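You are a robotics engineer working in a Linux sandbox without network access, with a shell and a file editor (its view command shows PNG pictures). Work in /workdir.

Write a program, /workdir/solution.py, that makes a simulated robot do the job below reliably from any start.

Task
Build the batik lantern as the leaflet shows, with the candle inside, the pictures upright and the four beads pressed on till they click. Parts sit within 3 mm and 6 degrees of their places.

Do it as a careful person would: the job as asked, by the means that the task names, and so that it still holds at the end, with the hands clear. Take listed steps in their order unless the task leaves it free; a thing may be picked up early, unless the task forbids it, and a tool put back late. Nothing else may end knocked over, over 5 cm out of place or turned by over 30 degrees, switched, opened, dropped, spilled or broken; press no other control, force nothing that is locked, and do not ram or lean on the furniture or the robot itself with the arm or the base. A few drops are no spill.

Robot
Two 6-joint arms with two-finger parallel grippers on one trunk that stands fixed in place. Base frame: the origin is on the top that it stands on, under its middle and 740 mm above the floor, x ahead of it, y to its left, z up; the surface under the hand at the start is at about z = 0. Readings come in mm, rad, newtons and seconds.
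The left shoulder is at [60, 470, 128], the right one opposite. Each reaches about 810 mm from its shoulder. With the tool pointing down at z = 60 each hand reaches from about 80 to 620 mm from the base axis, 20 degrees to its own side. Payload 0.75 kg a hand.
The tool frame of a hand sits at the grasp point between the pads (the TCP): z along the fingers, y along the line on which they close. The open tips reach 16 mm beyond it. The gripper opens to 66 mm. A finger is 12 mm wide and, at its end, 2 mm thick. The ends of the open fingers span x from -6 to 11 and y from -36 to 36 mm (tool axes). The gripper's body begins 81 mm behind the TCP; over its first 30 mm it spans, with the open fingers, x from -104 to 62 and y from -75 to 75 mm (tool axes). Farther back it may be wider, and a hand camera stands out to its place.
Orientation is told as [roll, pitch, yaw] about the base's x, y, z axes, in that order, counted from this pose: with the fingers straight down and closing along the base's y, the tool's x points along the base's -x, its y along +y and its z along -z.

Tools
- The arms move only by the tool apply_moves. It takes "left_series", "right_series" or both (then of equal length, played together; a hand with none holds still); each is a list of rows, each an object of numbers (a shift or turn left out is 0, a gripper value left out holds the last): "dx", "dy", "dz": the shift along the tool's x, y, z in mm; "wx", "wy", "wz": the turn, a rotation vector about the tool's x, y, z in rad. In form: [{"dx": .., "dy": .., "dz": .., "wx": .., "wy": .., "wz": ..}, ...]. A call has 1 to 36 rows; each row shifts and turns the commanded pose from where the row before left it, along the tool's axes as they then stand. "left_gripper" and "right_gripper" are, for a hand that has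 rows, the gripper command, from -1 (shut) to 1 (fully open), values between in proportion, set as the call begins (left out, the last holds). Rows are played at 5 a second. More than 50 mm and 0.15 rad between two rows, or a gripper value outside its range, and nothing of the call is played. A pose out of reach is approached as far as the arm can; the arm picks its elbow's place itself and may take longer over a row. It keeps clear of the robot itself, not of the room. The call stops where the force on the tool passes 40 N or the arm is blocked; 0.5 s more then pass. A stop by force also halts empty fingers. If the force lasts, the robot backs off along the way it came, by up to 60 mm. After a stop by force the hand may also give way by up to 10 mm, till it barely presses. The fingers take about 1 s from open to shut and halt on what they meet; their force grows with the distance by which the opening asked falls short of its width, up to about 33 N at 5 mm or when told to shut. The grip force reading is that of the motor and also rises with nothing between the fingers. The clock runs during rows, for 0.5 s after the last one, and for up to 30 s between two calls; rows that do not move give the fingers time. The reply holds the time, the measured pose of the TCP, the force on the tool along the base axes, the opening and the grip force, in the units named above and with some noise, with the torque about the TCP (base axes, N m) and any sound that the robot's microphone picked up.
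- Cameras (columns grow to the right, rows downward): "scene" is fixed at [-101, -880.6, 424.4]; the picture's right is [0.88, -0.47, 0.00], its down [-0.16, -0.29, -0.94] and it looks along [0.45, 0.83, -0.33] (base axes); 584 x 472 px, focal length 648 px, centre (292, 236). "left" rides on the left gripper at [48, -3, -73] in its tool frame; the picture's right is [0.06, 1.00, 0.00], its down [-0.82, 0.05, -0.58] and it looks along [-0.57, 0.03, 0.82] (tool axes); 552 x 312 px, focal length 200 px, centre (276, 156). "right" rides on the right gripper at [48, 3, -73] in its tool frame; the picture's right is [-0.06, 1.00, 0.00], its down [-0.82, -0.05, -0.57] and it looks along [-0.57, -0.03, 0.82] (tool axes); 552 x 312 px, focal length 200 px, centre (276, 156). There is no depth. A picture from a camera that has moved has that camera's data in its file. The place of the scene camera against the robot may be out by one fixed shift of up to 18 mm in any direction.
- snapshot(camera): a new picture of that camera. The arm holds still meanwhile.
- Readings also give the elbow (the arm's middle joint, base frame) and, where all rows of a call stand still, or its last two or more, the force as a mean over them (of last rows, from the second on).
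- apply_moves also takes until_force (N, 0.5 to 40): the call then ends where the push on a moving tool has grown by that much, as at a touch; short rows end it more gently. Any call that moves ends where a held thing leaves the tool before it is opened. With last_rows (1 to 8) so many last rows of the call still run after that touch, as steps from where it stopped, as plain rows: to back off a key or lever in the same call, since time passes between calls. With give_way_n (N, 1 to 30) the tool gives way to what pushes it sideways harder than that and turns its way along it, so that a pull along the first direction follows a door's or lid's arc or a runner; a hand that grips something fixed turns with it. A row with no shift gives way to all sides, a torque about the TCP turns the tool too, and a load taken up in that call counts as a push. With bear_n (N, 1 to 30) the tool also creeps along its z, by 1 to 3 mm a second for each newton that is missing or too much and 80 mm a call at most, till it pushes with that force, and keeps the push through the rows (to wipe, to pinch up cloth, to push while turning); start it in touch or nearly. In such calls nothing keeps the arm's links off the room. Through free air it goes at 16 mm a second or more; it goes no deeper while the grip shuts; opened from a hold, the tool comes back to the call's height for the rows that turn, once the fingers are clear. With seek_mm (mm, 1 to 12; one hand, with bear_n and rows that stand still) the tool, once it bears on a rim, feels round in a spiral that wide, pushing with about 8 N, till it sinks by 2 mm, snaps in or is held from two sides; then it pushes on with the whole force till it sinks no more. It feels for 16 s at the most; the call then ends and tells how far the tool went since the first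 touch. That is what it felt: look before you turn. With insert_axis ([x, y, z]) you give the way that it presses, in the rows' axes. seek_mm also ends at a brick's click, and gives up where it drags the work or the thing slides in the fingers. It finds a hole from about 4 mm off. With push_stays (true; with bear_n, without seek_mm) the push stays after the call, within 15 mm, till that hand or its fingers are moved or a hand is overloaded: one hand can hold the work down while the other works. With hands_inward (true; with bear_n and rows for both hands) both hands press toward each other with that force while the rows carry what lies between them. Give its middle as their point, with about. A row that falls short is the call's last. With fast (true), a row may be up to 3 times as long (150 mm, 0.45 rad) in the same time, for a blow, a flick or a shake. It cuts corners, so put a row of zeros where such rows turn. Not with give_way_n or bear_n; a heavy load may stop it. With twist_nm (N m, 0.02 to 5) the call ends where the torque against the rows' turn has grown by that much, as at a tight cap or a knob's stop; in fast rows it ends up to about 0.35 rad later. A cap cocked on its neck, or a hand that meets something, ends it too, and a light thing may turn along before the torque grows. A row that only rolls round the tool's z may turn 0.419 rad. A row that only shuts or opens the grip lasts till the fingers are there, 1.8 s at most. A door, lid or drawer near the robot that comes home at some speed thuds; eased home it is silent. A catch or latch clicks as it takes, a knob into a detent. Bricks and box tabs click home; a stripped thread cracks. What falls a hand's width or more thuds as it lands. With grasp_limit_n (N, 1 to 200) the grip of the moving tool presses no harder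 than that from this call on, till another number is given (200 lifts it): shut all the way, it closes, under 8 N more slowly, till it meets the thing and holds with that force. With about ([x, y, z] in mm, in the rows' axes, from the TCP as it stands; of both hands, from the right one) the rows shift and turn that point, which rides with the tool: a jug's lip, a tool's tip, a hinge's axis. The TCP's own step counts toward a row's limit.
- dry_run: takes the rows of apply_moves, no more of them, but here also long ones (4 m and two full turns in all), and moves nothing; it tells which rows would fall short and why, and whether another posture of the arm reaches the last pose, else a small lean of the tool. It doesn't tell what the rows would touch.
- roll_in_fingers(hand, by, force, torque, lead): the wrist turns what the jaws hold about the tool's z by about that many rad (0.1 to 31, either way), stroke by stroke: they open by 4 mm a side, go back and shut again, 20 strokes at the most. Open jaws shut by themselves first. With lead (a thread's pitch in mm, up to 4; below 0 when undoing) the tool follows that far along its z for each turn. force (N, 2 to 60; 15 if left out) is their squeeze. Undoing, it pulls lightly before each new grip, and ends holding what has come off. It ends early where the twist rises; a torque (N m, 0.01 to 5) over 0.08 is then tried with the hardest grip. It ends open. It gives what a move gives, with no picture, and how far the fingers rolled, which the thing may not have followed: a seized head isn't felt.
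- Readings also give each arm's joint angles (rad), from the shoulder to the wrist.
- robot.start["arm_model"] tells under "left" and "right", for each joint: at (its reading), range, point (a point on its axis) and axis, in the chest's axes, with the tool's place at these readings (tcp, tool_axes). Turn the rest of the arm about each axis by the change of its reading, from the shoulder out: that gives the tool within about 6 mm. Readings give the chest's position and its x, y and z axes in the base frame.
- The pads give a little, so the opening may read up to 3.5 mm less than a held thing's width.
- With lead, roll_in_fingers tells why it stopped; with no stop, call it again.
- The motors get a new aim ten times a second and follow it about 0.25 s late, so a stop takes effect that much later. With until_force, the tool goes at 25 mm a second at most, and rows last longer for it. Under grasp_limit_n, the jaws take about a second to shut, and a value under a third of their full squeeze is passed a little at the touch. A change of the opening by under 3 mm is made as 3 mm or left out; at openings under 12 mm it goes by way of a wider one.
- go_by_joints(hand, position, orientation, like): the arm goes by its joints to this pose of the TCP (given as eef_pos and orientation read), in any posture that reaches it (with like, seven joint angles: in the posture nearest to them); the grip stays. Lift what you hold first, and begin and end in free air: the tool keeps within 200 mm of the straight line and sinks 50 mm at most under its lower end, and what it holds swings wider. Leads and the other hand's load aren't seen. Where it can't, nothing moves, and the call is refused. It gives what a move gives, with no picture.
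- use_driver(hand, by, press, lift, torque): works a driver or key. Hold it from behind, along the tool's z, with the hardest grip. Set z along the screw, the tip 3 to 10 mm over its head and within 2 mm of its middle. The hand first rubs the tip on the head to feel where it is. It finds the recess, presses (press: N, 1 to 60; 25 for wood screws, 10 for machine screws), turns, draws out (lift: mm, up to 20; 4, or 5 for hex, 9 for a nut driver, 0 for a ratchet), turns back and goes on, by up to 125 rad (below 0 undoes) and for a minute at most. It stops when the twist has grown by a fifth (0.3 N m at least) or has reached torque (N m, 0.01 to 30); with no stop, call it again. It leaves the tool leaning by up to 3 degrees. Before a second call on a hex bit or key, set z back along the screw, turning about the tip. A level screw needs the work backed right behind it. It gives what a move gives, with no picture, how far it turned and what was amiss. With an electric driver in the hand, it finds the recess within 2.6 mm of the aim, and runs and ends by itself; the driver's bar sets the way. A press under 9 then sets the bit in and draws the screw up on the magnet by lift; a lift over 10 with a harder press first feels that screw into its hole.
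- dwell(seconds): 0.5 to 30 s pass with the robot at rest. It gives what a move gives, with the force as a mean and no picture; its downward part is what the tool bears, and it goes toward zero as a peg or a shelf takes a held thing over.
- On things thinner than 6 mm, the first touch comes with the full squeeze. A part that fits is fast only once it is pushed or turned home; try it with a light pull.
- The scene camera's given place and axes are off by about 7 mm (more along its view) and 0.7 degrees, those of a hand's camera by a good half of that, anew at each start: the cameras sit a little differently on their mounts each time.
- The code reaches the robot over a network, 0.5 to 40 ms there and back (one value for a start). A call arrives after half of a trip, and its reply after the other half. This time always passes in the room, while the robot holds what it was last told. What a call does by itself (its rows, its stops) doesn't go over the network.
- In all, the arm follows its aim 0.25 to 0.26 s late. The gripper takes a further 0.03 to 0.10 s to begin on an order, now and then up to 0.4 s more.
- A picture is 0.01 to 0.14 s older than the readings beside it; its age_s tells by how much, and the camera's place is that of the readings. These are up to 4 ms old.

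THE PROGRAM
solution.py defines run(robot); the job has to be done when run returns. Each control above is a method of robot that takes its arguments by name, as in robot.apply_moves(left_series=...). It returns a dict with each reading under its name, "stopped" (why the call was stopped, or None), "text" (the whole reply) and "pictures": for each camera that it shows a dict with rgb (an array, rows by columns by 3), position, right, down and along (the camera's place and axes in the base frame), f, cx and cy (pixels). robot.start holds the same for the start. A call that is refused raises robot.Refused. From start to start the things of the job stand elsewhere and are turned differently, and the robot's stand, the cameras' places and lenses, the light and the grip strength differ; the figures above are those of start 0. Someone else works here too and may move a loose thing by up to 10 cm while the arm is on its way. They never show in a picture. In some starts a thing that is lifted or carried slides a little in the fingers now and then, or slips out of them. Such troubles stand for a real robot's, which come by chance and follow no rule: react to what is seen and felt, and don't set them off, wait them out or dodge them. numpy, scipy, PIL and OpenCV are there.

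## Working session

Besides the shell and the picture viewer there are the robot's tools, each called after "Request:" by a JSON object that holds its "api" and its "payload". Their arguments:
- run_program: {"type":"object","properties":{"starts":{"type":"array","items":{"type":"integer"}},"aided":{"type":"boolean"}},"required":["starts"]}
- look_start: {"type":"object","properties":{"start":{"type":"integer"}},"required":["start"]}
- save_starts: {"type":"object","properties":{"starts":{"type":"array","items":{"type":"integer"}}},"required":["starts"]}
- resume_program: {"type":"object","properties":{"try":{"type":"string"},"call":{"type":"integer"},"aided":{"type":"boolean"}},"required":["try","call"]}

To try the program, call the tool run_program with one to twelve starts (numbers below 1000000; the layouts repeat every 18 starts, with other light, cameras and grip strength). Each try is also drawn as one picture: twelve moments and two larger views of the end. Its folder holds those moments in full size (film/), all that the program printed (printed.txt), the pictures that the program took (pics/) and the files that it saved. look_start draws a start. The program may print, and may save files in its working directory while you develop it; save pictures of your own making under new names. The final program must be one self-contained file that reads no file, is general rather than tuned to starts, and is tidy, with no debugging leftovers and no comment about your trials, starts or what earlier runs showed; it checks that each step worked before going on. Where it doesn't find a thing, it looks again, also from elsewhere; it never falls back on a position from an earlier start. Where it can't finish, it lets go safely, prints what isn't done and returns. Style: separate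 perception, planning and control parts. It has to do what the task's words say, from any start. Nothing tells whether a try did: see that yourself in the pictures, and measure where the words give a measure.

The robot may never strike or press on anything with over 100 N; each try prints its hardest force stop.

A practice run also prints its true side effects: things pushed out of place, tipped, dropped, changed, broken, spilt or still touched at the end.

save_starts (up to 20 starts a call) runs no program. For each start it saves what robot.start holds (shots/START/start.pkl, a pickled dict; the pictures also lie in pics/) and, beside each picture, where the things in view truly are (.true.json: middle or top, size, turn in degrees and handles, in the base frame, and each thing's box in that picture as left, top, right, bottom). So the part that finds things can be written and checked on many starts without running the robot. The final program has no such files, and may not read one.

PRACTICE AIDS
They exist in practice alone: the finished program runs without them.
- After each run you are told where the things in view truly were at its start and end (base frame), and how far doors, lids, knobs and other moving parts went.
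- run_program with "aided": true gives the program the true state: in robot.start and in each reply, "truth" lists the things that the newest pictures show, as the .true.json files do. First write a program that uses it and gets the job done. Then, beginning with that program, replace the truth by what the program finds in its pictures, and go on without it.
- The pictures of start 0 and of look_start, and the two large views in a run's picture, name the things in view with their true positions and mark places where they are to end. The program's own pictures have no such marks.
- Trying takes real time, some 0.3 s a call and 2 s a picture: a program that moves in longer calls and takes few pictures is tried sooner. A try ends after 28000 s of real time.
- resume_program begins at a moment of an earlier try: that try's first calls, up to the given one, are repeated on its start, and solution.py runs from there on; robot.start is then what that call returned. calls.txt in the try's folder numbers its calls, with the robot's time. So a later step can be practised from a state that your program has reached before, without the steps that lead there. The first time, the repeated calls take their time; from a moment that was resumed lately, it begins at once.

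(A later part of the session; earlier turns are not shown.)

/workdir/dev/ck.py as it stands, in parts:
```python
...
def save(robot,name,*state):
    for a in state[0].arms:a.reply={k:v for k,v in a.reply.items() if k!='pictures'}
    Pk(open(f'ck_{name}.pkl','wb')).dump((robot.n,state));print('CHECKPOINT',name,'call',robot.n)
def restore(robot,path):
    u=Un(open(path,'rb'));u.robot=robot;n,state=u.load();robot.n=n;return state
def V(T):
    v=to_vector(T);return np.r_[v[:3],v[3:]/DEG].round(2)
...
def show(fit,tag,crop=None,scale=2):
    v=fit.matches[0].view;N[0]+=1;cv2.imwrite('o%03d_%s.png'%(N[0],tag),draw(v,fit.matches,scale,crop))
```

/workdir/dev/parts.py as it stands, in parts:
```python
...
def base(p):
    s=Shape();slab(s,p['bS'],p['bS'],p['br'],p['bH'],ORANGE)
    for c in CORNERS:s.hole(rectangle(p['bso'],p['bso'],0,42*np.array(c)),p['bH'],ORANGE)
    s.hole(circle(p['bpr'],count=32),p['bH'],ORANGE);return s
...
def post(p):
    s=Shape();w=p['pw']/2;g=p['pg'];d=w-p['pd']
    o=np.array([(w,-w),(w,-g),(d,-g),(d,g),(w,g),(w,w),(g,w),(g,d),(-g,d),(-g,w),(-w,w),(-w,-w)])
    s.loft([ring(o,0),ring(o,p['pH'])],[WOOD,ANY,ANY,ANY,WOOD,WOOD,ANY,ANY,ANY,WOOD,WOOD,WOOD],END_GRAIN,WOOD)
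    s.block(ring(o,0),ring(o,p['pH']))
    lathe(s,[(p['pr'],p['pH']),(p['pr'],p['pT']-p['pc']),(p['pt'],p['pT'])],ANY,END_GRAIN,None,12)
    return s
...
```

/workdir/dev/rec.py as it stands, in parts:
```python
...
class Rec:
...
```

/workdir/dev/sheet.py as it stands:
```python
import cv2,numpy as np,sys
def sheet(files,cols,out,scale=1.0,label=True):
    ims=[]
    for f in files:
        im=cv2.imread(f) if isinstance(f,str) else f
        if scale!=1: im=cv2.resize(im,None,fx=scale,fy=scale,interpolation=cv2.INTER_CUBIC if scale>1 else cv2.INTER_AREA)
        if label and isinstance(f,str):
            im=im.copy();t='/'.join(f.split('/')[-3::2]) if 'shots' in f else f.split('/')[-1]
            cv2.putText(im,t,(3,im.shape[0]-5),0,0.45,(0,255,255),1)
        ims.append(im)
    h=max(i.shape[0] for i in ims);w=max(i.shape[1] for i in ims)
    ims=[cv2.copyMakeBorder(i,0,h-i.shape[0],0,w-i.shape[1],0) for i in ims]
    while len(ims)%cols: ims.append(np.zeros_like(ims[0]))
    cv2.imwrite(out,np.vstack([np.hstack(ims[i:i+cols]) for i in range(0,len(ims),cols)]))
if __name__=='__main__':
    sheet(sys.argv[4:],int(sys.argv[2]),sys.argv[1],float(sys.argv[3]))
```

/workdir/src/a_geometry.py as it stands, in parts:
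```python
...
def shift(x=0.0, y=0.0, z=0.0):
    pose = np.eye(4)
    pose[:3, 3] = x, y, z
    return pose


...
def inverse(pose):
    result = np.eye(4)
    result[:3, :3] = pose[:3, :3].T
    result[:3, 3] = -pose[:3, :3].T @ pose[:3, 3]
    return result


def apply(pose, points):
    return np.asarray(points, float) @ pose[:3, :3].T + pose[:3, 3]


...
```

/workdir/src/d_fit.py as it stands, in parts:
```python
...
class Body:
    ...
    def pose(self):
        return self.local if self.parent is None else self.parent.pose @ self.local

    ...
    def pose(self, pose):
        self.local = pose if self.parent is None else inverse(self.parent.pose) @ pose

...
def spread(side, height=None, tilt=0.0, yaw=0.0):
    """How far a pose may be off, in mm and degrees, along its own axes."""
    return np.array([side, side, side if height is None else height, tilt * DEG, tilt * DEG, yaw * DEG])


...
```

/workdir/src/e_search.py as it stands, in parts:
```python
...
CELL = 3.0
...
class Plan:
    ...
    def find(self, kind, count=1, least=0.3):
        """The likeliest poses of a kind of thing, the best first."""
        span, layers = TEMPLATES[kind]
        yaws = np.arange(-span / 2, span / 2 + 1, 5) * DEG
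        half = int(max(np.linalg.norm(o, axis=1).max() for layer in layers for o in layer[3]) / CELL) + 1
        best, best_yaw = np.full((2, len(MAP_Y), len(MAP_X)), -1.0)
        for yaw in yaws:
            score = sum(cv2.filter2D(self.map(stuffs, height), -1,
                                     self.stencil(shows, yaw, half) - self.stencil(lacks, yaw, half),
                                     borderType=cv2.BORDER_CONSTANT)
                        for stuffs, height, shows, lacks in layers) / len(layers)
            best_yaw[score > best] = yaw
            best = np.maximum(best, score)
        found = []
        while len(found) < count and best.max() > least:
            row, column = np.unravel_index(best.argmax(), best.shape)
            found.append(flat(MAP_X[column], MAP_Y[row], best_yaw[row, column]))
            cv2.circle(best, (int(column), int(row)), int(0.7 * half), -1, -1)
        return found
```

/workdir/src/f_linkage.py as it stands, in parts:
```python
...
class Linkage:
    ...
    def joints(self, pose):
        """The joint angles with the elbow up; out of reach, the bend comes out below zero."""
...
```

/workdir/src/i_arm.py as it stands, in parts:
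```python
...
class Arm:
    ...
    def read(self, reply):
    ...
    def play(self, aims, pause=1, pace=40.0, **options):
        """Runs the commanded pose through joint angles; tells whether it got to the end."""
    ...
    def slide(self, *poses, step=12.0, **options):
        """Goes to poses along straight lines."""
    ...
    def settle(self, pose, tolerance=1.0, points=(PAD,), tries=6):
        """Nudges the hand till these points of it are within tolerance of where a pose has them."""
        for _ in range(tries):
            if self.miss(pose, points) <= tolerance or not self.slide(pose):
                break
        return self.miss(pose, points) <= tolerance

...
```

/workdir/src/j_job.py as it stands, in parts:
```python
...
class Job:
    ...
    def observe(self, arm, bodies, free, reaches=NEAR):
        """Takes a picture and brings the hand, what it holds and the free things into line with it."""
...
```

```bash
cd /workdir && cat src/h_plan.py src/i_arm.py src/j_job.py dev/ck.py dev/rec.py dev/load.py
```

```text
# ======================================================================================
# Planning
# ======================================================================================

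ROOM = 22.0


def hand_pose(point, yaw=0.0, tilt=0.0):
    """The hand with its pads at a point; it looks along the yaw, and tilt swings its tips that way."""
    return shift(*point) @ turn(z=yaw) @ turn(y=-tilt) @ TOOL_DOWN @ shift(*-PAD)


@functools.cache
def hand_points(opening):
    """Points on the outside of the hand, in the tool's axes."""
    points = []
    for z in (16, 10, 3, -5, -14, -24, -34, -44, -56, -68):
        back, front = max(-7 + 0.363 * z, -27), 12 - 0.2 * z + 10 * (z < -40)
        inner, outer = 1.5 - 0.1 * z, min(8.9 - 0.45 * z, 33)
        points += [(x, side * (opening / 2 + y), z) for x in np.linspace(back, front, 4)
                   for y in (inner, outer) for side in (1, -1)]
    points += [(x, y, -81) for x in np.linspace(-104, 62, 13) for y in np.linspace(-75, 75, 12)]
    points += [(x, y, -66) for x in (36, 60) for y in (-14, 0, 14)]
    points += [(x, y, z) for x in (-104, -20, 62) for y in (-75, 0, 75) for z in (-110, -150)]
    points += [(x, y, z) for x, y in circle(55, count=8) for z in (-190, -235)]
    return np.array(points)


def box_points(shape):
    """Points all through the boxes round a shape."""
    grids = [itertools.product(*[np.linspace(a, b, int((b - a) / 14) + 2) for a, b in zip(*box)]) for box in shape.boxes]
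    return np.array([point for grid in grids for point in grid])


def clearance(points, obstacles):
    low, high = points.min(0), points.max(0)
    least = 60.0
    for body in obstacles:
        middle = apply(body.pose, body.shape.boxes.mean((0, 1)))
        radius = np.linalg.norm(np.ptp(body.shape.boxes, axis=(0, 1)))
        if np.linalg.norm(middle - np.clip(middle, low, high)) < radius + least:
            least = min(least, distance_to(body, points).min())
    return least


def joint_room(joints):
    return np.minimum(joints - JOINT_LOW, JOINT_HIGH - joints).min()


def strain(linkage, poses):
    """How awkward poses are for an arm: nothing for easy ones, infinite out of reach."""
    worst = 0.0
    for pose in poses:
        joints = linkage.readings_for(pose)
        if joint_room(joints) < 0:
            return np.inf
        worst = max(worst, 8 * max(0.6 - joints[2], 0) ** 2 + 8 * max(0.25 - joint_room(joints), 0)
                    + 3 * max(0.6 - joints[4], 0))
    return worst


def raised(linkage, pose, height):
    """A pose lifted to a height and, where that is out of reach, drawn toward the shoulder."""
    pose = shift(z=max(height - pose[2, 3], 0)) @ pose
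    inward = unit((linkage.shoulder - pose[:3, 3]) * (1, 1, 0))
    for _ in range(40):
        if linkage.readings_for(pose)[2] > 0.25:
            break
        pose = shift(*6 * inward) @ pose
    return pose


def route(linkage, first, last, points, obstacles):
    """The lowest poses between two by which these points of the hand pass all obstacles."""
    def room_at(pose):
        world = apply(pose, points)
        return min(clearance(world, obstacles), world[:, 2].min())

    ends = [(pose, room_at(pose)) for pose in (first, last)]
    best = -np.inf, []
    low, high = sorted((first[2, 3], last[2, 3]))
    for height in [None, *np.arange(high, max(high, 330) + 1, 25)]:
        vias = [] if height is None else [raised(linkage, pose, height) for pose in (first, last)]
        stops = [linkage.readings_for(pose) for pose in (first, *vias, last)]
        if min(map(joint_room, stops[1:])) < 0:
            continue
        spare = np.inf
        for a, b in zip(stops, stops[1:]):
            for joints in np.linspace(a, b, int(np.abs(b - a).max() / 0.05) + 2)[1:]:
                pose = linkage.true_pose(joints)
                needed = min([ROOM] + [room - 2 + 0.15 * np.linalg.norm(pose[:2, 3] - end[:2, 3])
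                                       + 15 * gap(pose, end)[1] for end, room in ends])
                spare = min(spare, room_at(pose) - needed)
                if spare < best[0]:
                    break
        if spare >= 0:
            return vias
        best = max(best, (spare, vias), key=lambda option: option[0])
    if best[0] < -14:
        raise Trouble("there is no free way for the arm")
    return best[1]

# ======================================================================================
# Control
# ======================================================================================

FULL_OPENING = 66.0
ROW_KEYS = ("dx", "dy", "dz", "wx", "wy", "wz")
MOST_ROWS = 36
FRICTION_BAND = np.array([3, 22, 9, 6, 7, 6]) / 1000
SMALLEST_STEP = 0.0004


class Arm:
    """Moves one hand to true poses, allowing for the errors and the friction of its joints."""

    def __init__(self, robot, side):
        self.robot, self.side = robot, side
        self.sign = 1 if side == "left" else -1
        self.linkage = Linkage(robot.start, side)
        self.seat = Body("seat", local=shift(*PAD))
        self.slack = np.eye(4)
        self.held = None
        self.read(robot.start)
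        self.command = self.reading
        self.leads = np.array([-FRICTION_BAND, FRICTION_BAND]) / 2
        picture = robot.start["pictures"][side]
        camera = from_axes([picture["right"], picture["down"], picture["along"]], picture["position"])
        self.mount = inverse(self.reading) @ camera

    def read(self, reply):
        self.reply = reply
        self.reading = shift(*reply[self.side + "_eef_pos"])
        self.reading[:3, :3] = Rotation.from_euler("xyz", reply[self.side + "_orientation"]).as_matrix()
        self.reading = self.reading @ TOOL_DOWN
        self.joints = self.linkage.joints(self.reading)
        self.opening = reply[self.side + "_opening"]
        self.correct(self.slack)

    def correct(self, slack):
        """Sets what the hand is known to be off from the linkage's reckoning, hereabouts."""
        self.slack = slack
        self.hand = self.seat.parent = Body("hand", local=slack @ self.linkage.true_pose(self.joints))

    @property
    def pose(self):
        return self.hand.local

    def joints_for(self, pose):
        return self.linkage.readings_for(inverse(self.slack) @ pose)

    def look(self):
        picture = self.robot.snapshot(camera=self.side)["pictures"][self.side]
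        return HandView(picture, self.linkage, self.joints, self.hand, self.mount, self.opening)

    def find_mount(self):
        """Measures how the camera sits on the hand from where the fingers show."""
        view = self.look()
        fingers, view.fingers = view.fingers, []
        fit = Fit([view], fingers, {view.camera: spread(4, 4, 0.4, 0.4)}, [], (24, 18, 14, 10, 6, 4, 3, 2))
        if min(map(fit.quality, fingers)) < 0.8:
            return False
        self.mount = view.camera.local
        return True

    def play(self, aims, pause=1, pace=40.0, **options):
        """Runs the commanded pose through joint angles; tells whether it got to the end."""
        rows = []
        for aim in aims:
            first, last = self.command, self.linkage.pose(aim)
            distance, angle = gap(first, last)
            count = int(max(distance / pace, angle / 0.13)) + 1
            for k in range(count):
                pose = blend(first, last, (k + 1) / count)
                rows.append(dict(zip(ROW_KEYS, to_vector(inverse(self.command) @ pose).tolist())))
                self.command = pose
        rows += [{}] * pause
        for k in range(0, len(rows), MOST_ROWS):
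            self.read(self.robot.apply_moves(**{self.side + "_series": rows[k:k + MOST_ROWS]}, **options))
            if self.reply["stopped"] or "out of reach" in self.reply["text"]:
                self.command = self.reading
                return False
        return True

    def follow(self, path, pause=2, free=True, **options):
        """Goes through joint readings, each joint's aim leading it by as much as its friction takes."""
        before, lead = self.joints, self.linkage.joints(self.command) - self.joints
        origin, ways, aims = self.joints, np.zeros(6), []
        for joints in path:
            step = joints - before
            moves = np.abs(step) > SMALLEST_STEP
            ways = np.where(moves, np.sign(step), ways)
            lead = np.where(moves, np.where(step > 0, self.leads[1], self.leads[0]), lead)
            before = np.where(moves, joints, before)
            aims.append(before + lead)
        arrived = self.play(aims, pause, **options)
        if arrived and free:
            change = np.clip(aims[-1] - self.joints - lead, -0.02, 0.02)
            far = np.abs(self.joints - origin).max() > 0.1
            self.leads += change * [(ways < 0) | far & (ways > 0), (ways > 0) | far & (ways < 0)]
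            band = np.clip(self.leads[1] - self.leads[0], 0.3 * FRICTION_BAND, 2.2 * FRICTION_BAND)
            self.leads = np.where(ways < 0, [self.leads[0], self.leads[0] + band], [self.leads[1] - band, self.leads[1]])
        return arrived

    def swing(self, *poses, **options):
        """Goes to poses by the straight way in joint angles."""
        path = [self.joints]
        for pose in poses:
            goal = self.joints_for(pose)
            path += list(np.linspace(path[-1], goal, int(np.abs(goal - path[-1]).max() / 0.07) + 2)[1:])
        return self.follow(path[1:], **options)

    def slide(self, *poses, step=12.0, **options):
        """Goes to poses along straight lines."""
        path, first = [], self.pose
        for last in poses:
            distance, angle = gap(first, last)
            count = int(max(distance / step, angle * 200 / step)) + 1
            path += [self.joints_for(blend(first, last, (k + 1) / count)) for k in range(count)]
            first = last
        return self.follow(path, **options)

    def miss(self, pose, points):
        return np.linalg.norm(apply(pose, points) - apply(self.pose, points), axis=-1).max()

    def settle(self, pose, tolerance=1.0, points=(PAD,), tries=6):
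        """Nudges the hand till these points of it are within tolerance of where a pose has them."""
        for _ in range(tries):
            if self.miss(pose, points) <= tolerance or not self.slide(pose):
                break
        return self.miss(pose, points) <= tolerance

    def grip(self, opening, pause=5, **options):
        options[self.side + "_gripper"] = float(np.clip(2 * opening / FULL_OPENING - 1, -1, 1))
        self.play([], pause, **options)

# ======================================================================================
# The job
# ======================================================================================

# Places of the left hand (the right one mirrors them), with its yaw and tilt in degrees.
REST = (270, 440, 280, -90, 0)
SURVEY = [REST, (270, 300, 280, -90, 3), (250, 190, 260, -90, 12), (240, 150, 240, -80, 26), (170, 210, 280, 0, -14),
          (210, 210, 290, 0, -3), (290, 200, 290, 0, 2), (330, 190, 280, 0, 12), (310, 300, 260, 40, 10)]
HAND_LEEWAY = spread(1.5, 1.5, 0.4, 0.4)
SEAT_LEEWAY = np.array([3, 0.5, 3, 1 * DEG, 4 * DEG, 1.5 * DEG])


def mirrored(arm, x, y, z, yaw, tilt):
    return hand_pose((x, arm.sign * y, z), arm.sign * yaw * DEG, tilt * DEG)


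class Job:
    def __init__(self, robot):
        self.arms = [Arm(robot, "left"), Arm(robot, "right")]
        self.bench = Bench([arm.linkage for arm in self.arms])

    def survey(self):
        for arm in self.arms:
            arm.slide(raised(arm.linkage, arm.pose, 280))
            arm.swing(mirrored(arm, *REST))
        views = []
        for arm in self.arms:
            mounted = False
            for place in SURVEY:
                arm.swing(mirrored(arm, *place), pause=4)
                mounted = mounted or arm.find_mount()
                views.append(arm.look())
            for view in views:
                if view.linkage is arm.linkage:
                    view.camera.local = arm.mount
            arm.swing(mirrored(arm, *REST))
        self.bench.survey(views)
        for arm in self.arms:
            arm.correct(np.eye(4))

    def obstacles(self, *spared):
        return [body for body in self.bench.things + self.bench.fixtures if not set(body.chain()) & set(spared)]

    def travel(self, arm, goal, **options):
        points = hand_points(round(arm.opening))
        if arm.held:
            points = np.vstack([points, apply(inverse(arm.pose) @ arm.held.pose, box_points(arm.held.shape))])
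        arm.correct(np.eye(4))
        vias = route(arm.linkage, arm.pose, goal, points, self.obstacles(arm.held))
        if not arm.swing(*vias, goal, **options):
            raise Trouble("the arm was stopped on its way: " + str(arm.reply["stopped"]))

    def observe(self, arm, bodies, free, reaches=NEAR):
        """Takes a picture and brings the hand, what it holds and the free things into line with it."""
        view = arm.look()
        reckoned = arm.linkage.true_pose(arm.joints)
        free = {view.hand: HAND_LEEWAY, **free}
        if arm.held:
            free, bodies = {arm.seat: SEAT_LEEWAY, **free}, [arm.held, *bodies]
        fit = Fit([view], bodies, free, self.bench.things, reaches, {view.hand: reckoned})
        arm.correct(view.hand.local @ inverse(reckoned))
        return fit
"""dev-only: checkpoints for resume_program"""
import pickle,sys,numpy as np,cv2,os
import load
from load import *
from rec import Rec
class Pk(pickle.Pickler):
    def persistent_id(s,o):
        if isinstance(o,Rec):return 'robot'
        for k,v in load.SHAPES.items():
            if o is v:return k
class Un(pickle.Unpickler):
    def persistent_load(s,k):return s.robot if k=='robot' else load.SHAPES[k]
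def save(robot,name,*state):
    for a in state[0].arms:a.reply={k:v for k,v in a.reply.items() if k!='pictures'}
    Pk(open(f'ck_{name}.pkl','wb')).dump((robot.n,state));print('CHECKPOINT',name,'call',robot.n)
def restore(robot,path):
    u=Un(open(path,'rb'));u.robot=robot;n,state=u.load();robot.n=n;return state
def V(T):
    v=to_vector(T);return np.r_[v[:3],v[3:]/DEG].round(2)
N=[0]
def show(fit,tag,crop=None,scale=2):
    v=fit.matches[0].view;N[0]+=1;cv2.imwrite('o%03d_%s.png'%(N[0],tag),draw(v,fit.matches,scale,crop))
"""dev-only: recording proxy, checkpoints"""
import pickle,time,os,numpy as np
class Rec:
    def __init__(s,robot,offset=0):
        s._r=robot;s.start=robot.start;s.items=[('start',{},robot.start)];s.Refused=robot.Refused;s.n=offset
    def __getattr__(s,name):
        if name.startswith('_'):raise AttributeError(name)
        def f(**k):
            r=getattr(s._r,name)(**k);s.items.append((name,k,r));s.n+=1;return r
        return f
    def save(s,n='log.pkl'):pickle.dump(s.items,open(n,'wb'))
"""loads src/*.py into one namespace"""
import glob,sys,os,pickle
_g=globals()
for _f in sorted(glob.glob('/workdir/src/*.py')):
    exec(compile(open(_f).read(),_f,'exec'),_g)
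np.set_printoptions(precision=2,suppress=True,linewidth=200)
def cam_pose(p): return from_axes([p['right'],p['down'],p['along']],p['position'])
def read_pose(r,h):
    T=shift(*r[h+'_eef_pos']);T[:3,:3]=Rotation.from_euler('xyz',r[h+'_orientation']).as_matrix();return T@TOOL_DOWN
def draw(view,matches,scale=3,crop=None,rgb=None):
    im=(np.clip(view.image*np.array(TABLE_GREEN),0,255)).astype(np.uint8)[...,::-1]
    im=cv2.resize(im,None,fx=scale,fy=scale,interpolation=cv2.INTER_CUBIC)
    for m in matches:
        if m.view is not view or not len(m.points):continue
        px=view.project(apply(m.body.pose,m.points));e=m.errors()
        for p,ee,t in zip(px,e,m.trust):
            c=(0,255,0) if t>0.4 and abs(ee)<0.9 else (0,0,255) if t>0.4 else (255,0,255)
            cv2.circle(im,tuple(np.round(((p+0.5)*scale-0.5)*16).astype(int)),14,c,-1,cv2.LINE_AA,4)
    if crop: im=im[crop[1]*scale:crop[3]*scale,crop[0]*scale:crop[2]*scale]
    return im
```

```bash
cd /workdir && ls runs/011_start1 runs/011_start1/pics | head -60; cat runs/011_start1/printed.txt; python dev/sheet.py v/s1.png 2 0.7 runs/011_start1/o00*.png; cat dev/xlib.py | head -90
```

```text
runs/011_start1:
calls.txt
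ck_hover.pkl
ck_lifted.pkl
ck_survey.pkl
film
film.png
log.pkl
o001_pre.png
o002_pre.png
o003_grip.png
o004_lift.png
o005_hover.png
o006_hover.png
o007_hover.png
o008_hover.png
pics
printed.txt
solution.py

runs/011_start1/pics:
000_left.json
000_left.png
000_right.json
000_right.png
000_scene.json
000_scene.png
009_left.json
009_left.png
010_left.json
010_left.png
013_left.json
013_left.png
015_left.json
015_left.png
017_left.json
017_left.png
020_left.json
020_left.png
022_left.json
022_left.png
024_left.json
024_left.png
027_left.json
027_left.png
029_left.json
029_left.png
034_right.json
034_right.png
035_right.json
035_right.png
038_right.json
038_right.png
040_right.json
040_right.png
042_right.json
042_right.png
045_right.json
045_right.png
047_right.json
/workdir/src/e_search.py:62: RuntimeWarning: invalid value encountered in divide
  return image.astype(np.float32) / image.sum()
CHECKPOINT survey call 47
pre 0.8736839988014915 [ 0.2   0.19 -0.27  0.05 -0.06 -0.  ]
pre 0.8341840378781582 [-0.03 -0.14  0.27 -0.03  0.03  0.01]
[-1.09 -0.11 -1.99 -0.16 -0.29 -0.07]
[ 0.38  0.1   0.31  0.2   0.17 -0.01]
[ 0.16  0.49  0.7   0.09  0.18 -0.01]
gripped 19.1 31.9 [-0.48  0.86  0.47 -0.09  0.13 -0.01]
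seat 0.6550481712004267 [-0.36  0.96 -0.18  0.5  -0.   -0.03]
seat 0.673752237182153 [-0.52  0.98 -0.22  0.47 -0.23 -0.1 ]
CHECKPOINT lifted call 59
[169.23 -52.94] 95 inf
[252.91 -45.65] -175 0.018206069530947923
[245.62  38.04] -85 0.0
[161.93  30.74] 5 0.0
40 0.69 0.94 [ 2.8  -0.52 36.65 -0.78  0.53 -0.02] [-0.53  0.97 -0.24  0.43 -0.25 -0.04]
    [-1.5  -0.32 22.61  0.19 -0.1   0.31]
    [-3.41 -0.52 21.8   0.22  0.41  0.12]
    [-0.84  0.51 21.98  0.18  0.3   0.01]
    [ 1.25  0.48 20.47  0.2  -0.28  0.12]
20 0.73 0.97 [ 1.19  0.27 20.63  0.2  -0.27 -0.03] [-0.52  0.96 -0.23  0.4  -0.25 -0.02]
    [ 1.02  1.37 17.61  0.31 -0.27 -0.06]
    [-0.4   0.23 15.77  0.01 -0.12 -0.17]
    [-1.42 -0.55 14.38 -0.09  0.4   0.27]
    [-0.96 -0.4  16.16 -0.1   0.28 -0.06]
16 0.72 0.97 [-1.04 -0.28 16.08 -0.1   0.29 -0.1 ] [-0.55  0.96 -0.25  0.36 -0.29  0.  ]
    [ 0.45  0.26 16.33  0.15 -0.34 -0.1 ]
    [-0.53 -0.62 16.12 -0.09 -0.   -0.09]
    [ 0.89 -0.6  15.53 -0.2  -0.   -0.09]
    [ 0.68  0.94 16.2   0.15  0.01 -0.11]
16 0.71 0.97 [ 0.49  0.88 16.19  0.12  0.18  0.03] [-0.51  0.97 -0.25  0.33 -0.25 -0.05]
CHECKPOINT hover call 76
Traceback (most recent call last):
  File "solution.py", line 6, in run
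    try: go(robot)
         ~~^^^^^^^
  File "solution.py", line 37, in go
    J.travel(r,hand_pose(p+[-20,-130,60],np.pi/2-.15,62*DEG),pause=4);r.look()
    ~~~~~~~~^^^^^^^^^^^^^^^^^^^^^^^^^^^^^^^^^^^^^^^^^^^^^^^^^^^^^^^^^
  File "/workdir/src/j_job.py", line 52, in travel
    raise Trouble("the arm was stopped on its way: " + str(arm.reply["stopped"]))
load.Trouble: the arm was stopped on its way: stopped in row 34 (right hand): the force on the tool passed its limit at 41 N (the readings are from after the stop) (hand on the other arm); the commanded pose is now the measured one
import numpy as np, pickle, time, os
from scipy.spatial.transform import Rotation as Rot
R0=np.diag([-1.,1,-1])
def ori2R(o): return Rot.from_euler('xyz',o).as_matrix()@R0
def R2ori(R): return Rot.from_matrix(R@R0.T).as_euler('xyz')
def Rz(a): return Rot.from_euler('z',a).as_matrix()
class Log:
    def __init__(s,robot):
        s.r=robot; s.items=[('start',{},robot.start)]; s.last=robot.start
    def call(s,name,**k):
        t=time.time()
        r=getattr(s.r,name)(**k)
        s.items.append((name,k,r))
        if 'left_eef_pos' in r: s.last=r
        s.dt=time.time()-t
        return r
    def pose(s,h): return np.array(s.last[h+'_eef_pos']),ori2R(s.last[h+'_orientation'])
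    def save(s,n='log.pkl'): pickle.dump(s.items,open(n,'wb'))
def rows_between(p0,R0_,p1,R1,step=40,astep=0.12,n=None):
    rv=Rot.from_matrix(R0_.T@R1).as_rotvec()
    n=n or int(max(1,np.ceil(np.linalg.norm(p1-p0)/step),np.ceil(np.linalg.norm(rv)/astep)))
    out=[];R=R0_
    for i in range(n):
        d=R.T@(p1-p0)/n; w=rv/n
        out.append(dict(dx=d[0],dy=d[1],dz=d[2],wx=w[0],wy=w[1],wz=w[2]))
        R=R@Rot.from_rotvec(w).as_matrix()
    return [{k:float(v) for k,v in r.items()} for r in out]

class Kin:
    IDX=[0,1,3,4,5,6]
    def __init__(s,start,h):
        m=start['arm_model'][h]; I=s.IDX
        c=np.array(start['chest position']);A=np.array(start['chest axes']).T
        s.at=np.array(m['at'])[I];s.rng=np.array(m['range'])[I]
        s.pt=np.array(m['point'])[I]@A.T+c;s.ax=np.array(m['axis'])[I]@A.T
        s.ax/=np.linalg.norm(s.ax,axis=1)[:,None]
        s.p0=A@np.array(m['tcp'])+c;s.R0=Rot.from_matrix(A@np.array(m['tool_axes']).T).as_matrix()
    def fk(s,q,jac=False):
        R=np.eye(3);t=np.zeros(3);ax=[];pt=[]
        for a,p,d in zip(s.ax,s.pt,np.asarray(q)-s.at):
            ax.append(R@a);pt.append(R@p+t)
            Rj=Rot.from_rotvec(a*d).as_matrix()
            t=t+R@(p-Rj@p);R=R@Rj
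        P=R@s.p0+t;RR=R@s.R0
        if not jac:return P,RR
        ax=np.array(ax);pt=np.array(pt)
        return P,RR,np.vstack([np.cross(ax,P-pt).T,ax.T])
    def ik(s,p,R,q):
        q=np.array(q,float)
        for i in range(60):
            P,RR,J=s.fk(q,True)
            e=np.r_[p-P,200*Rot.from_matrix(R@RR.T).as_rotvec()];J[3:]*=200
            if np.linalg.norm(e)<1e-3:return q,True
            d=np.linalg.solve(J.T@J+1*np.eye(6),J.T@e)
            q=q+d*min(1,0.3/np.abs(d).max())
            q[2]=max(q[2],0.04)
        return q,False
CAMP={'left':np.array([48,-3,-73.]),'right':np.array([48,3,-73.])}
def look_pose(h,cam,target,up):
    """tool pose that puts camera at cam, looking at target; 'up' = direction of picture-up"""
    a=np.array(target,float)-cam;a/=np.linalg.norm(a)
    d=-(np.array(up,float)-a*np.dot(up,a));d/=np.linalg.norm(d);r=np.cross(d,a)
    sg=1 if h=='left' else -1
    C=Rot.from_matrix(np.array([[.06*sg,1,0],[-.82,.05*sg,-.575],[-.57,.03*sg,.82]]).T).as_matrix()
    R=np.array([r,d,a]).T@C.T
    return np.array(cam)-R@CAMP[h],R

class X:
    def __init__(s,robot):
        s.L=Log(robot);s.cmd={h:s.L.pose(h) for h in('left','right')};s.K={h:Kin(robot.start,h) for h in s.cmd}
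    def q(s,h): return np.array(s.L.last[h+'_joint angles'])[Kin.IDX]
    def go(s,h,p,R,snap=False,quiet=False,pad=1,step=40,**k):
        p=np.array(p,float)
        if np.size(R)==3:R=ori2R(R)
        q,ok=s.K[h].ik(p,R,s.q(h))
        if not ok or q[2]<0.25 or (q<s.K[h].rng[:,0]).any() or (q>s.K[h].rng[:,1]).any(): print('unreachable',h,p,q);return
        rows=rows_between(*s.cmd[h],p,R,step=step)
        r=s.L.call('apply_moves',**{h+'_series':rows+[{}]*pad},**k)
        s.cmd[h]=(p,R)
        if not quiet:print(len(s.L.items)-1,h,p.round(),'->',r[h+'_eef_pos'],r['stopped'],'reach' in r['text'],q.round(2))
        if snap:s.L.call('snapshot',camera=h)
        return r
    def over(s,h,target,dist,yaw,pitch=0,side=0,snap=True):
        """tool at yaw/pitch so that target lies on the tool axis dist beyond the TCP"""
        R=Rz(yaw)@ori2R([0,pitch,0])
        return s.go(h,np.array(target)-R[:,2]*dist+R[:,0]*side,R,snap)
```

View /workdir/start0/pics/000_scene.png

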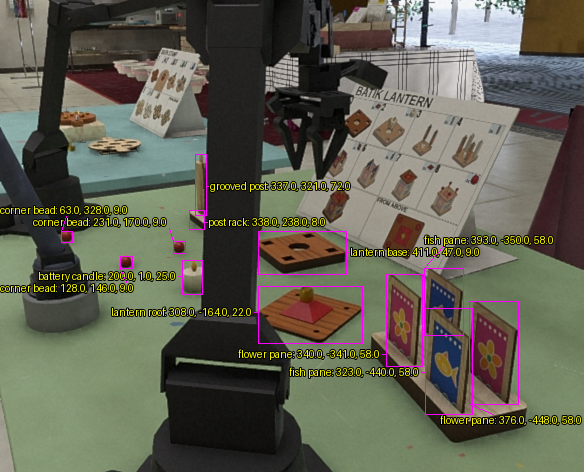

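View /workdir/v/s1.png

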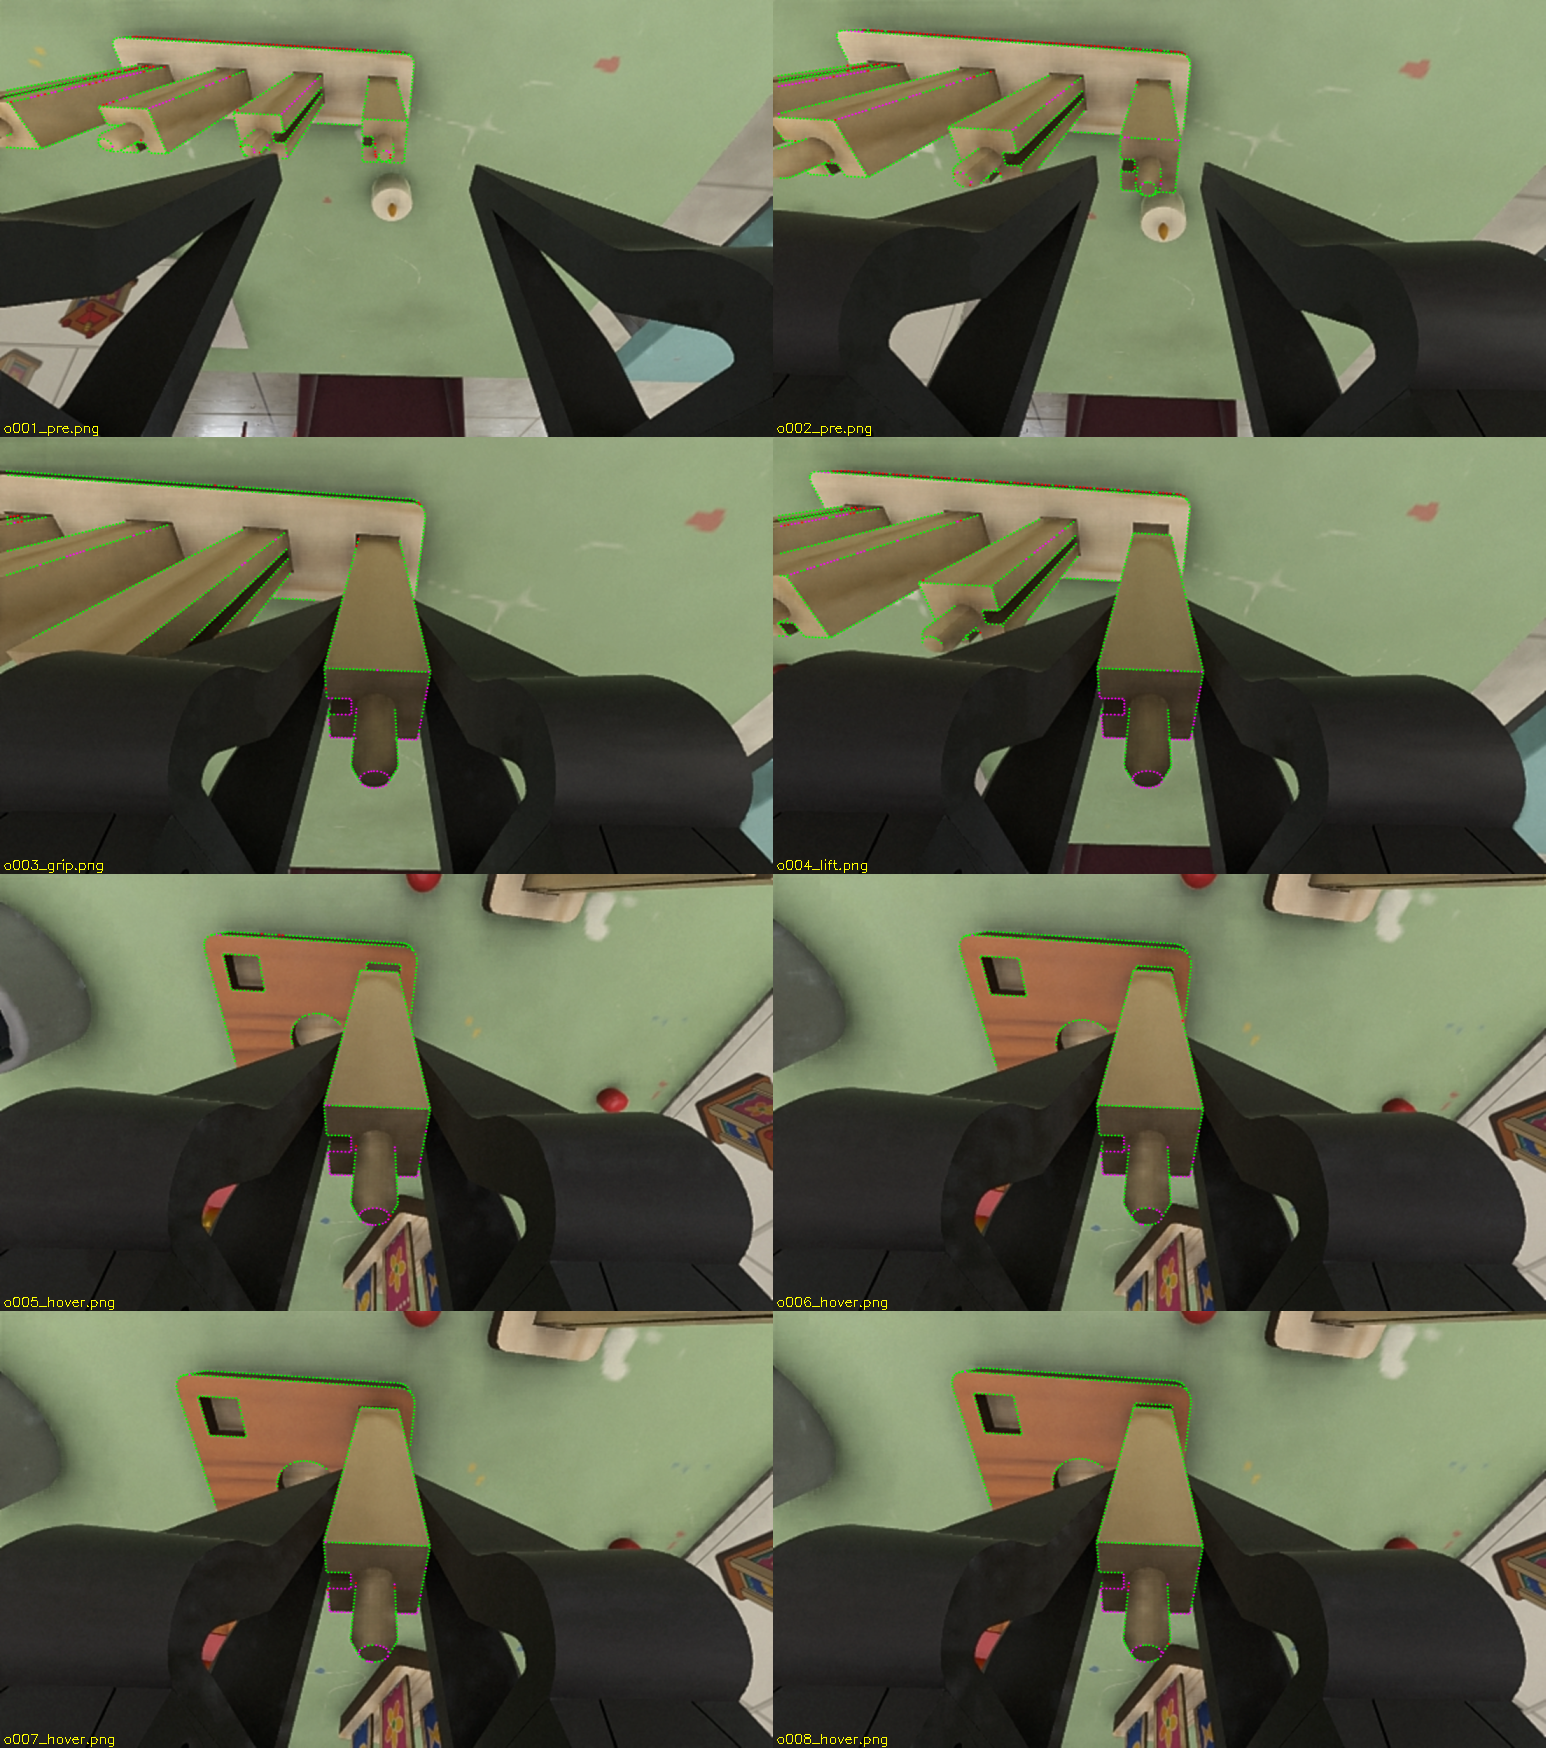

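View /workdir/runs/011_start1/o008_hover.png

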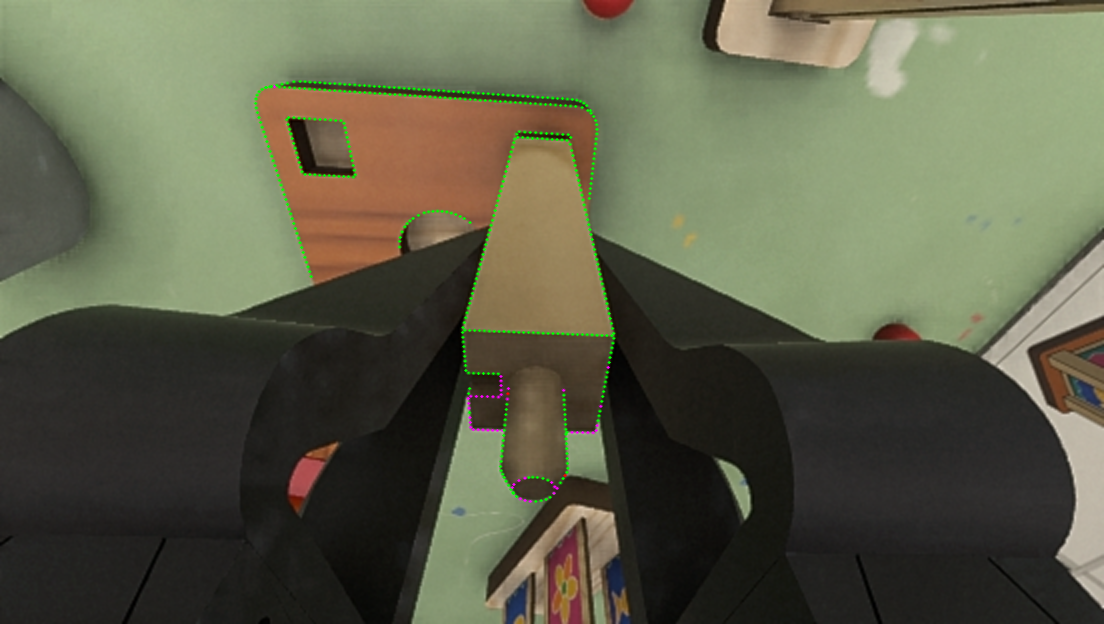

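```bash
cd /workdir && python - <<'E'
import re
p='src/e_search.py';s=open(p).read()
s=s.replace("for layer in layers for o in layer[3]) / CELL) + 1","for layer in layers for o in layer[2] + layer[3]) / CELL) + 1")
open(p,'w').write(s)
E
cat > solution.py <<'E'
import sys
sys.path.insert(0,'/workdir/dev')
from ck import *
def run(robot):
    robot=Rec(robot)
    try: go(robot)
    finally: robot.save()
def go(robot):
    J,place=restore(robot,'/workdir/runs/011_start1/ck_hover.pkl');B=J.bench;a=J.arms[0];base=B.one('base');post=a.held
    rel=lambda:V(inverse(base.pose@place)@post.pose)
    def to(x,y,z):return base.pose@place@shift(x,y,z)@inverse(post.pose)@a.pose
    foot=lambda:apply(inverse(a.pose),[post.place])
    for off in[(0,0),(0,0),(1,0),(0,1),(-1.5,0),(1.5,1.5)]:
        a.settle(to(*off,17),0.7,foot())
        f=J.observe(a,[base],{base:spread(3,0,0,1.5)})
        print('OFF',off,rel(),a.reply['left_contact_force'])
        a.settle(to(*off,15),0.5,foot())
        T=to(*off,15)
        for k in range(1,7):
            a.slide(shift(z=-2*k)@T,free=False,pause=2)
            print('  ',15-2*k,rel()[:5],a.reply['left_mean force'])
        f=J.observe(a,[base],{base:spread(3,0,0,1.5)});show(f,'in');print('  seen',rel(),V(a.seat.local),V(base.pose))
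        a.slide(shift(z=18-rel()[2])@a.pose,free=False,step=3)
E
```

```text
(no output)
```

Request:
{"api": "resume_program", "payload": {"try": "011_start1", "call": 76, "aided": true}}

```text
start 1: the program ran to its end; ended at 270 s after 105 calls; force stops 0; side effects: batik lantern post is still touched; picture: runs/012_start1/film.png
truly, at the start (base frame, mm): lantern base middle [208.0, -10.0, 9.0], turned -175.0 degrees; battery candle middle [411.0, 285.0, 25.0], turned -9.0 degrees; grooved post middle [317.0, 269.0, 72.0], turned -88.0 degrees; grooved post middle [319.0, 214.0, 72.0], turned 2.0 degrees; grooved post middle [322.0, 159.0, 72.0], turned -88.0 degrees; grooved post middle [324.0, 104.0, 72.0], turned -178.0 degrees; flower pane middle [302.0, -249.0, 58.0], turned -105.0 degrees; flower pane middle [328.0, -360.0, 58.0], turned -105.0 degrees; fish pane middle [276.0, -346.0, 58.0], turned -105.0 degrees; fish pane middle [354.0, -263.0, 58.0], turned -105.0 degrees; lantern roof middle [106.0, -217.0, 22.0], turned 79.0 degrees; corner bead middle [260.0, 94.0, 9.0], turned -150.0 degrees; corner bead middle [202.0, 286.0, 9.0], turned 179.0 degrees; corner bead middle [459.0, -36.0, 9.0], turned -70.0 degrees; corner bead middle [387.0, -97.0, 9.0], turned 166.0 degrees; post rack middle [321.0, 186.0, 8.0], turned -88.0 degrees
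truly, at the end (base frame, mm): lantern base middle [206.0, -9.0, 9.0], turned -174.0 degrees; battery candle middle [411.0, 285.0, 25.0], turned -9.0 degrees; grooved post middle [242.0, 34.0, 89.0], turned -174.0 degrees; grooved post middle [319.0, 214.0, 72.0], turned 2.0 degrees; grooved post middle [322.0, 159.0, 72.0], turned -88.0 degrees; grooved post middle [324.0, 104.0, 72.0], turned -178.0 degrees; flower pane middle [302.0, -249.0, 58.0], turned -105.0 degrees; flower pane middle [328.0, -360.0, 58.0], turned -105.0 degrees; fish pane middle [276.0, -346.0, 58.0], turned -105.0 degrees; fish pane middle [354.0, -263.0, 58.0], turned -105.0 degrees; lantern roof middle [106.0, -217.0, 22.0], turned 79.0 degrees; corner bead middle [260.0, 94.0, 9.0], turned -150.0 degrees; corner bead middle [202.0, 286.0, 9.0], turned 179.0 degrees; corner bead middle [459.0, -36.0, 9.0], turned -70.0 degrees; corner bead middle [387.0, -97.0, 9.0], turned 166.0 degrees; post rack middle [321.0, 186.0, 8.0], turned -88.0 degrees
 1.61 11.86  0.18 -0.06] [2.86, -6.65, -0.16]
   7 [ 0.53  0.51  8.54  0.07 -0.24] [1.1, -2.11, 2.52]
   5 [ 0.74  0.3   5.44  0.08 -0.25] [0.53, -1.14, 2.25]
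   3 [ 0.86  0.37  3.13  0.14 -0.25] [0.65, -1.16, 2.55]
  seen [ 0.28 -0.32  3.02 -0.13 -0.3  -0.08] [ 3.42  0.97 11.83  0.12  0.09 -0.09] [206.21  -6.88  -0.    -0.    -0.     5.64]
OFF (1, 0) [ 0.91  1.34 17.26  0.18  0.06 -0.55] [-2.3, 3.1, -1.5]
   13 [ 0.44 -0.5  13.11 -0.13  0.17] [0.36, -1.58, 2.2]
   11 [ 0.78 -0.08 11.1   0.16 -0.23] [0.38, -1.56, 2.87]
   9 [ 0.23 -0.78  9.3  -0.13  0.1 ] [0.32, -0.57, 2.11]
   7 [ 1.27 -0.69  6.57 -0.41 -0.14] [0.4, 0.54, 1.97]
   5 [ 1.    0.38  4.86 -0.12 -0.02] [3.93, -6.95, 0.05]
   3 [ 1.23  1.12  4.72  0.06 -0.13] [3.32, -6.14, 0.26]
  seen [ 0.22  0.15  4.44 -0.02 -0.02  0.12] [ 3.41  0.97 11.81  0.   -0.03 -0.07] [205.5   -6.66  -0.    -0.     0.     6.12]
OFF (0, 1) [-0.84  1.24 17.3   0.19  0.03 -0.41] [-1.9, 5.9, 0.6]
   13 [-0.19  0.56 12.65 -0.15  0.13] [2.84, -7.31, 0.61]
   11 [ 0.73  0.5  10.82 -0.27 -0.1 ] [-0.99, 2.62, 0.9]
   9 [ 0.41  1.79 10.78  0.1  -0.09] [2.33, -5.74, 0.61]
   7 [-0.24  1.86  8.6   0.16  0.02] [0.76, -1.57, 2.35]
   5 [-0.23  1.94  7.38  0.28  0.03] [0.42, -1.57, 2.34]
   3 [-0.27  0.85  3.01 -0.25 -0.12] [-0.2, 0.99, 0.77]
  seen [-0.11 -0.05  2.58 -0.65 -0.1  -0.3 ] [ 3.41  0.98 11.81 -0.04  0.09 -0.1 ] [204.86  -6.96  -0.     0.    -0.     6.42]
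OFF (-1.5, 0) [-0.72  0.18 17.63  0.34 -0.03  0.29] [3.5, -8.3, 0.2]
   13 [-2.57 -0.84 12.5  -0.2   0.11] [0.69, -0.42, 1.97]
   11 [-2.57 -0.84 12.3  -0.2   0.11] [1.19, -1.62, 9.71]
   9 [-2.35  0.39 12.09  0.03  0.18] [0.37, -0.01, 12.9]
   7 [-2.22  0.85 12.07  0.14  0.13] [0.35, -0.53, 14.79]
   5 [-2.12  2.09 12.04  0.44  0.14] [0.15, -0.66, 16.74]
   3 [-2.11  3.39 12.03  0.83  0.26] [0.66, -2.15, 18.85]
  seen [-2.77 -0.55 12.41 -1.87  0.64  0.21] [ 3.52  0.98 11.52 -0.45  2.52 -0.25] [205.16  -7.01  -0.     0.    -0.     6.03]
OFF (1.5, 1.5) [ 1.04 -0.78 17.56 -0.17  0.18  0.07] [-2.7, 6.4, -1.6]
   13 [ 1.28  2.34 13.59  0.11  0.07] [0.4, -1.66, 2.4]
   11 [ 1.67  2.22 11.97  0.12 -0.05] [0.68, -0.77, 7.88]
   9 [ 1.59  2.22 12.    0.12  0.07] [0.06, -1.07, 10.98]
   7 [ 1.44  3.18 11.95  0.41 -0.04] [-0.04, -0.76, 14.21]
   5 [ 1.38  3.69 11.84  0.75  0.08] [0.49, -1.94, 16.7]
   3 [ 1.09  4.4  11.77  0.8   0.26] [0.65, -1.75, 17.16]
  seen [ 1.42  2.8  12.08 -0.43 -0.05 -0.07] [ 3.59  0.99 11.36 -0.2   3.55 -0.31] [205.09  -7.36  -0.     0.    -0.     6.07]
```

```bash
cd /workdir && head -20 runs/012_start1/printed.txt; python - <<'E'
import pickle
L=pickle.load(open('runs/012_start1/log.pkl','rb'))
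print(L[8][2]['text'])
E
```

```text
OFF (0, 0) [-0.38  0.26 16.88  0.03 -0.   -0.17] [1.3, -1.2, 2.0]
   13 [ 0.63 -0.35 13.91 -0.18  0.05] [0.2, -1.03, 1.99]
   11 [ 0.65 -0.23 11.69 -0.23 -0.07] [-0.46, 0.08, 1.84]
   9 [ 0.3   0.36 10.67 -0.06 -0.07] [2.08, -4.54, 0.22]
   7 [0.27 0.73 8.48 0.06 0.05] [0.43, -1.31, 2.11]
   5 [ 0.1  -0.03  6.76 -0.06 -0.13] [0.35, -1.32, 2.47]
   3 [ 0.18  0.46  4.05 -0.05 -0.14] [0.5, -1.16, 2.56]
  seen [ 0.24 -0.01  3.75 -0.18 -0.13  0.13] [ 3.39  0.97 11.82  0.23 -0.03 -0.05] [207.03  -7.73  -0.     0.    -0.     4.92]
OFF (0, 0) [-0.61  1.74 17.08  0.13 -0.01 -0.75] [3.4, -7.4, 0.1]
   13 [ 1.   -0.81 11.78 -0.32 -0.31] [-1.45, 2.6, 0.26]
   11 [ 0.39  1.03 11.78  0.07 -0.06] [1.87, -3.52, -0.97]
   9 [ 0.33  1.61 11.86  0.18 -0.06] [2.86, -6.65, -0.16]
   7 [ 0.53  0.51  8.54  0.07 -0.24] [1.1, -2.11, 2.52]
   5 [ 0.74  0.3   5.44  0.08 -0.25] [0.53, -1.14, 2.25]
   3 [ 0.86  0.37  3.13  0.14 -0.25] [0.65, -1.16, 2.55]
  seen [ 0.28 -0.32  3.02 -0.13 -0.3  -0.08] [ 3.42  0.97 11.83  0.12  0.09 -0.09] [206.21  -6.88  -0.    -0.    -0.     5.64]
OFF (1, 0) [ 0.91  1.34 17.26  0.18  0.06 -0.55] [-2.3, 3.1, -1.5]
   13 [ 0.44 -0.5  13.11 -0.13  0.17] [0.36, -1.58, 2.2]
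   11 [ 0.78 -0.08 11.1   0.16 -0.23] [0.38, -1.56, 2.87]
   9 [ 0.23 -0.78  9.3  -0.13  0.1 ] [0.32, -0.57, 2.11]
clock: 167.7
left_eef_pos: [244.4, 34.9, 110.0]
left_orientation: [-0.044, -0.01, -1.414]
left_contact_force: [3.0, -7.4, 0.5]
left_mean force: [3.12, -6.17, -0.26]
left_ft_torque: [0.12, 0.09, 0.0]
left_opening: 19.1
left_grasp_force: 31.9
left_joint angles: [1.152, 0.435, 0.0, 1.358, 0.045, 1.353, -0.272]
left_elbow: [133.2, 305.0, 375.0]
right_eef_pos: [268.0, -439.0, 293.2]
right_orientation: [-0.002, -0.014, 1.574]
right_contact_force: [0.5, -0.1, -0.5]
right_mean force: [0.14, 0.16, 0.19]
right_ft_torque: [0.01, 0.03, -0.03]
right_opening: 66.1
right_grasp_force: 0.0
right_joint angles: [0.136, -0.468, 0.0, 1.803, 0.014, 1.805, -1.435]
right_elbow: [-21.0, -481.0, 423.0]
left joints allow a turn about the tool's z of: [2.793, -3.316]
chest position: [0.2, 0.1, 128.0]
chest axes: [[1.0, 0.0, 0.0], [0.0, 1.0, 0.0], [0.0, 0.0, 1.0]]
```

```bash
cd /workdir && cat > solution.py <<'E'
import sys
sys.path.insert(0,'/workdir/dev')
from ck import *
def run(robot):
    robot=Rec(robot)
    try: go(robot)
    finally: robot.save()
def go(robot):
    J,place=restore(robot,'/workdir/runs/011_start1/ck_hover.pkl');B=J.bench;a=J.arms[0];base=B.one('base');post=a.held
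    a.slide(shift(z=45)@a.pose)
    c0=a.linkage.joints(a.command);out=[]
    def cmd(u,pause=1,via=()):
        a.play([c0+v*FRICTION_BAND for v in(*via,u)],pause);out.append((c0+u*FRICTION_BAND,a.joints.copy(),a.reply['clock']))
    for u in[*np.arange(0,1.01,.125),*np.arange(1,-1.01,-.125),*np.arange(-1,1.01,.125)]:cmd(u)
    for u in(1,1,1):cmd(u,5)
    for u in(-1,1,-1,1,-.5,.5,-.5,.5,-.75,.75,-.75,.75,1,1.5,1,0,-1):cmd(u)
    for u in(0,.25,.5,.25,0,-.25,0):
        cmd(u,via=[u+s*m for m in(.8,.7,.6,.5,.4) for s in(1,1,-1,-1)])
    pickle.dump(out,open('hyst.pkl','wb'))
E
```

```text
(no output)
```

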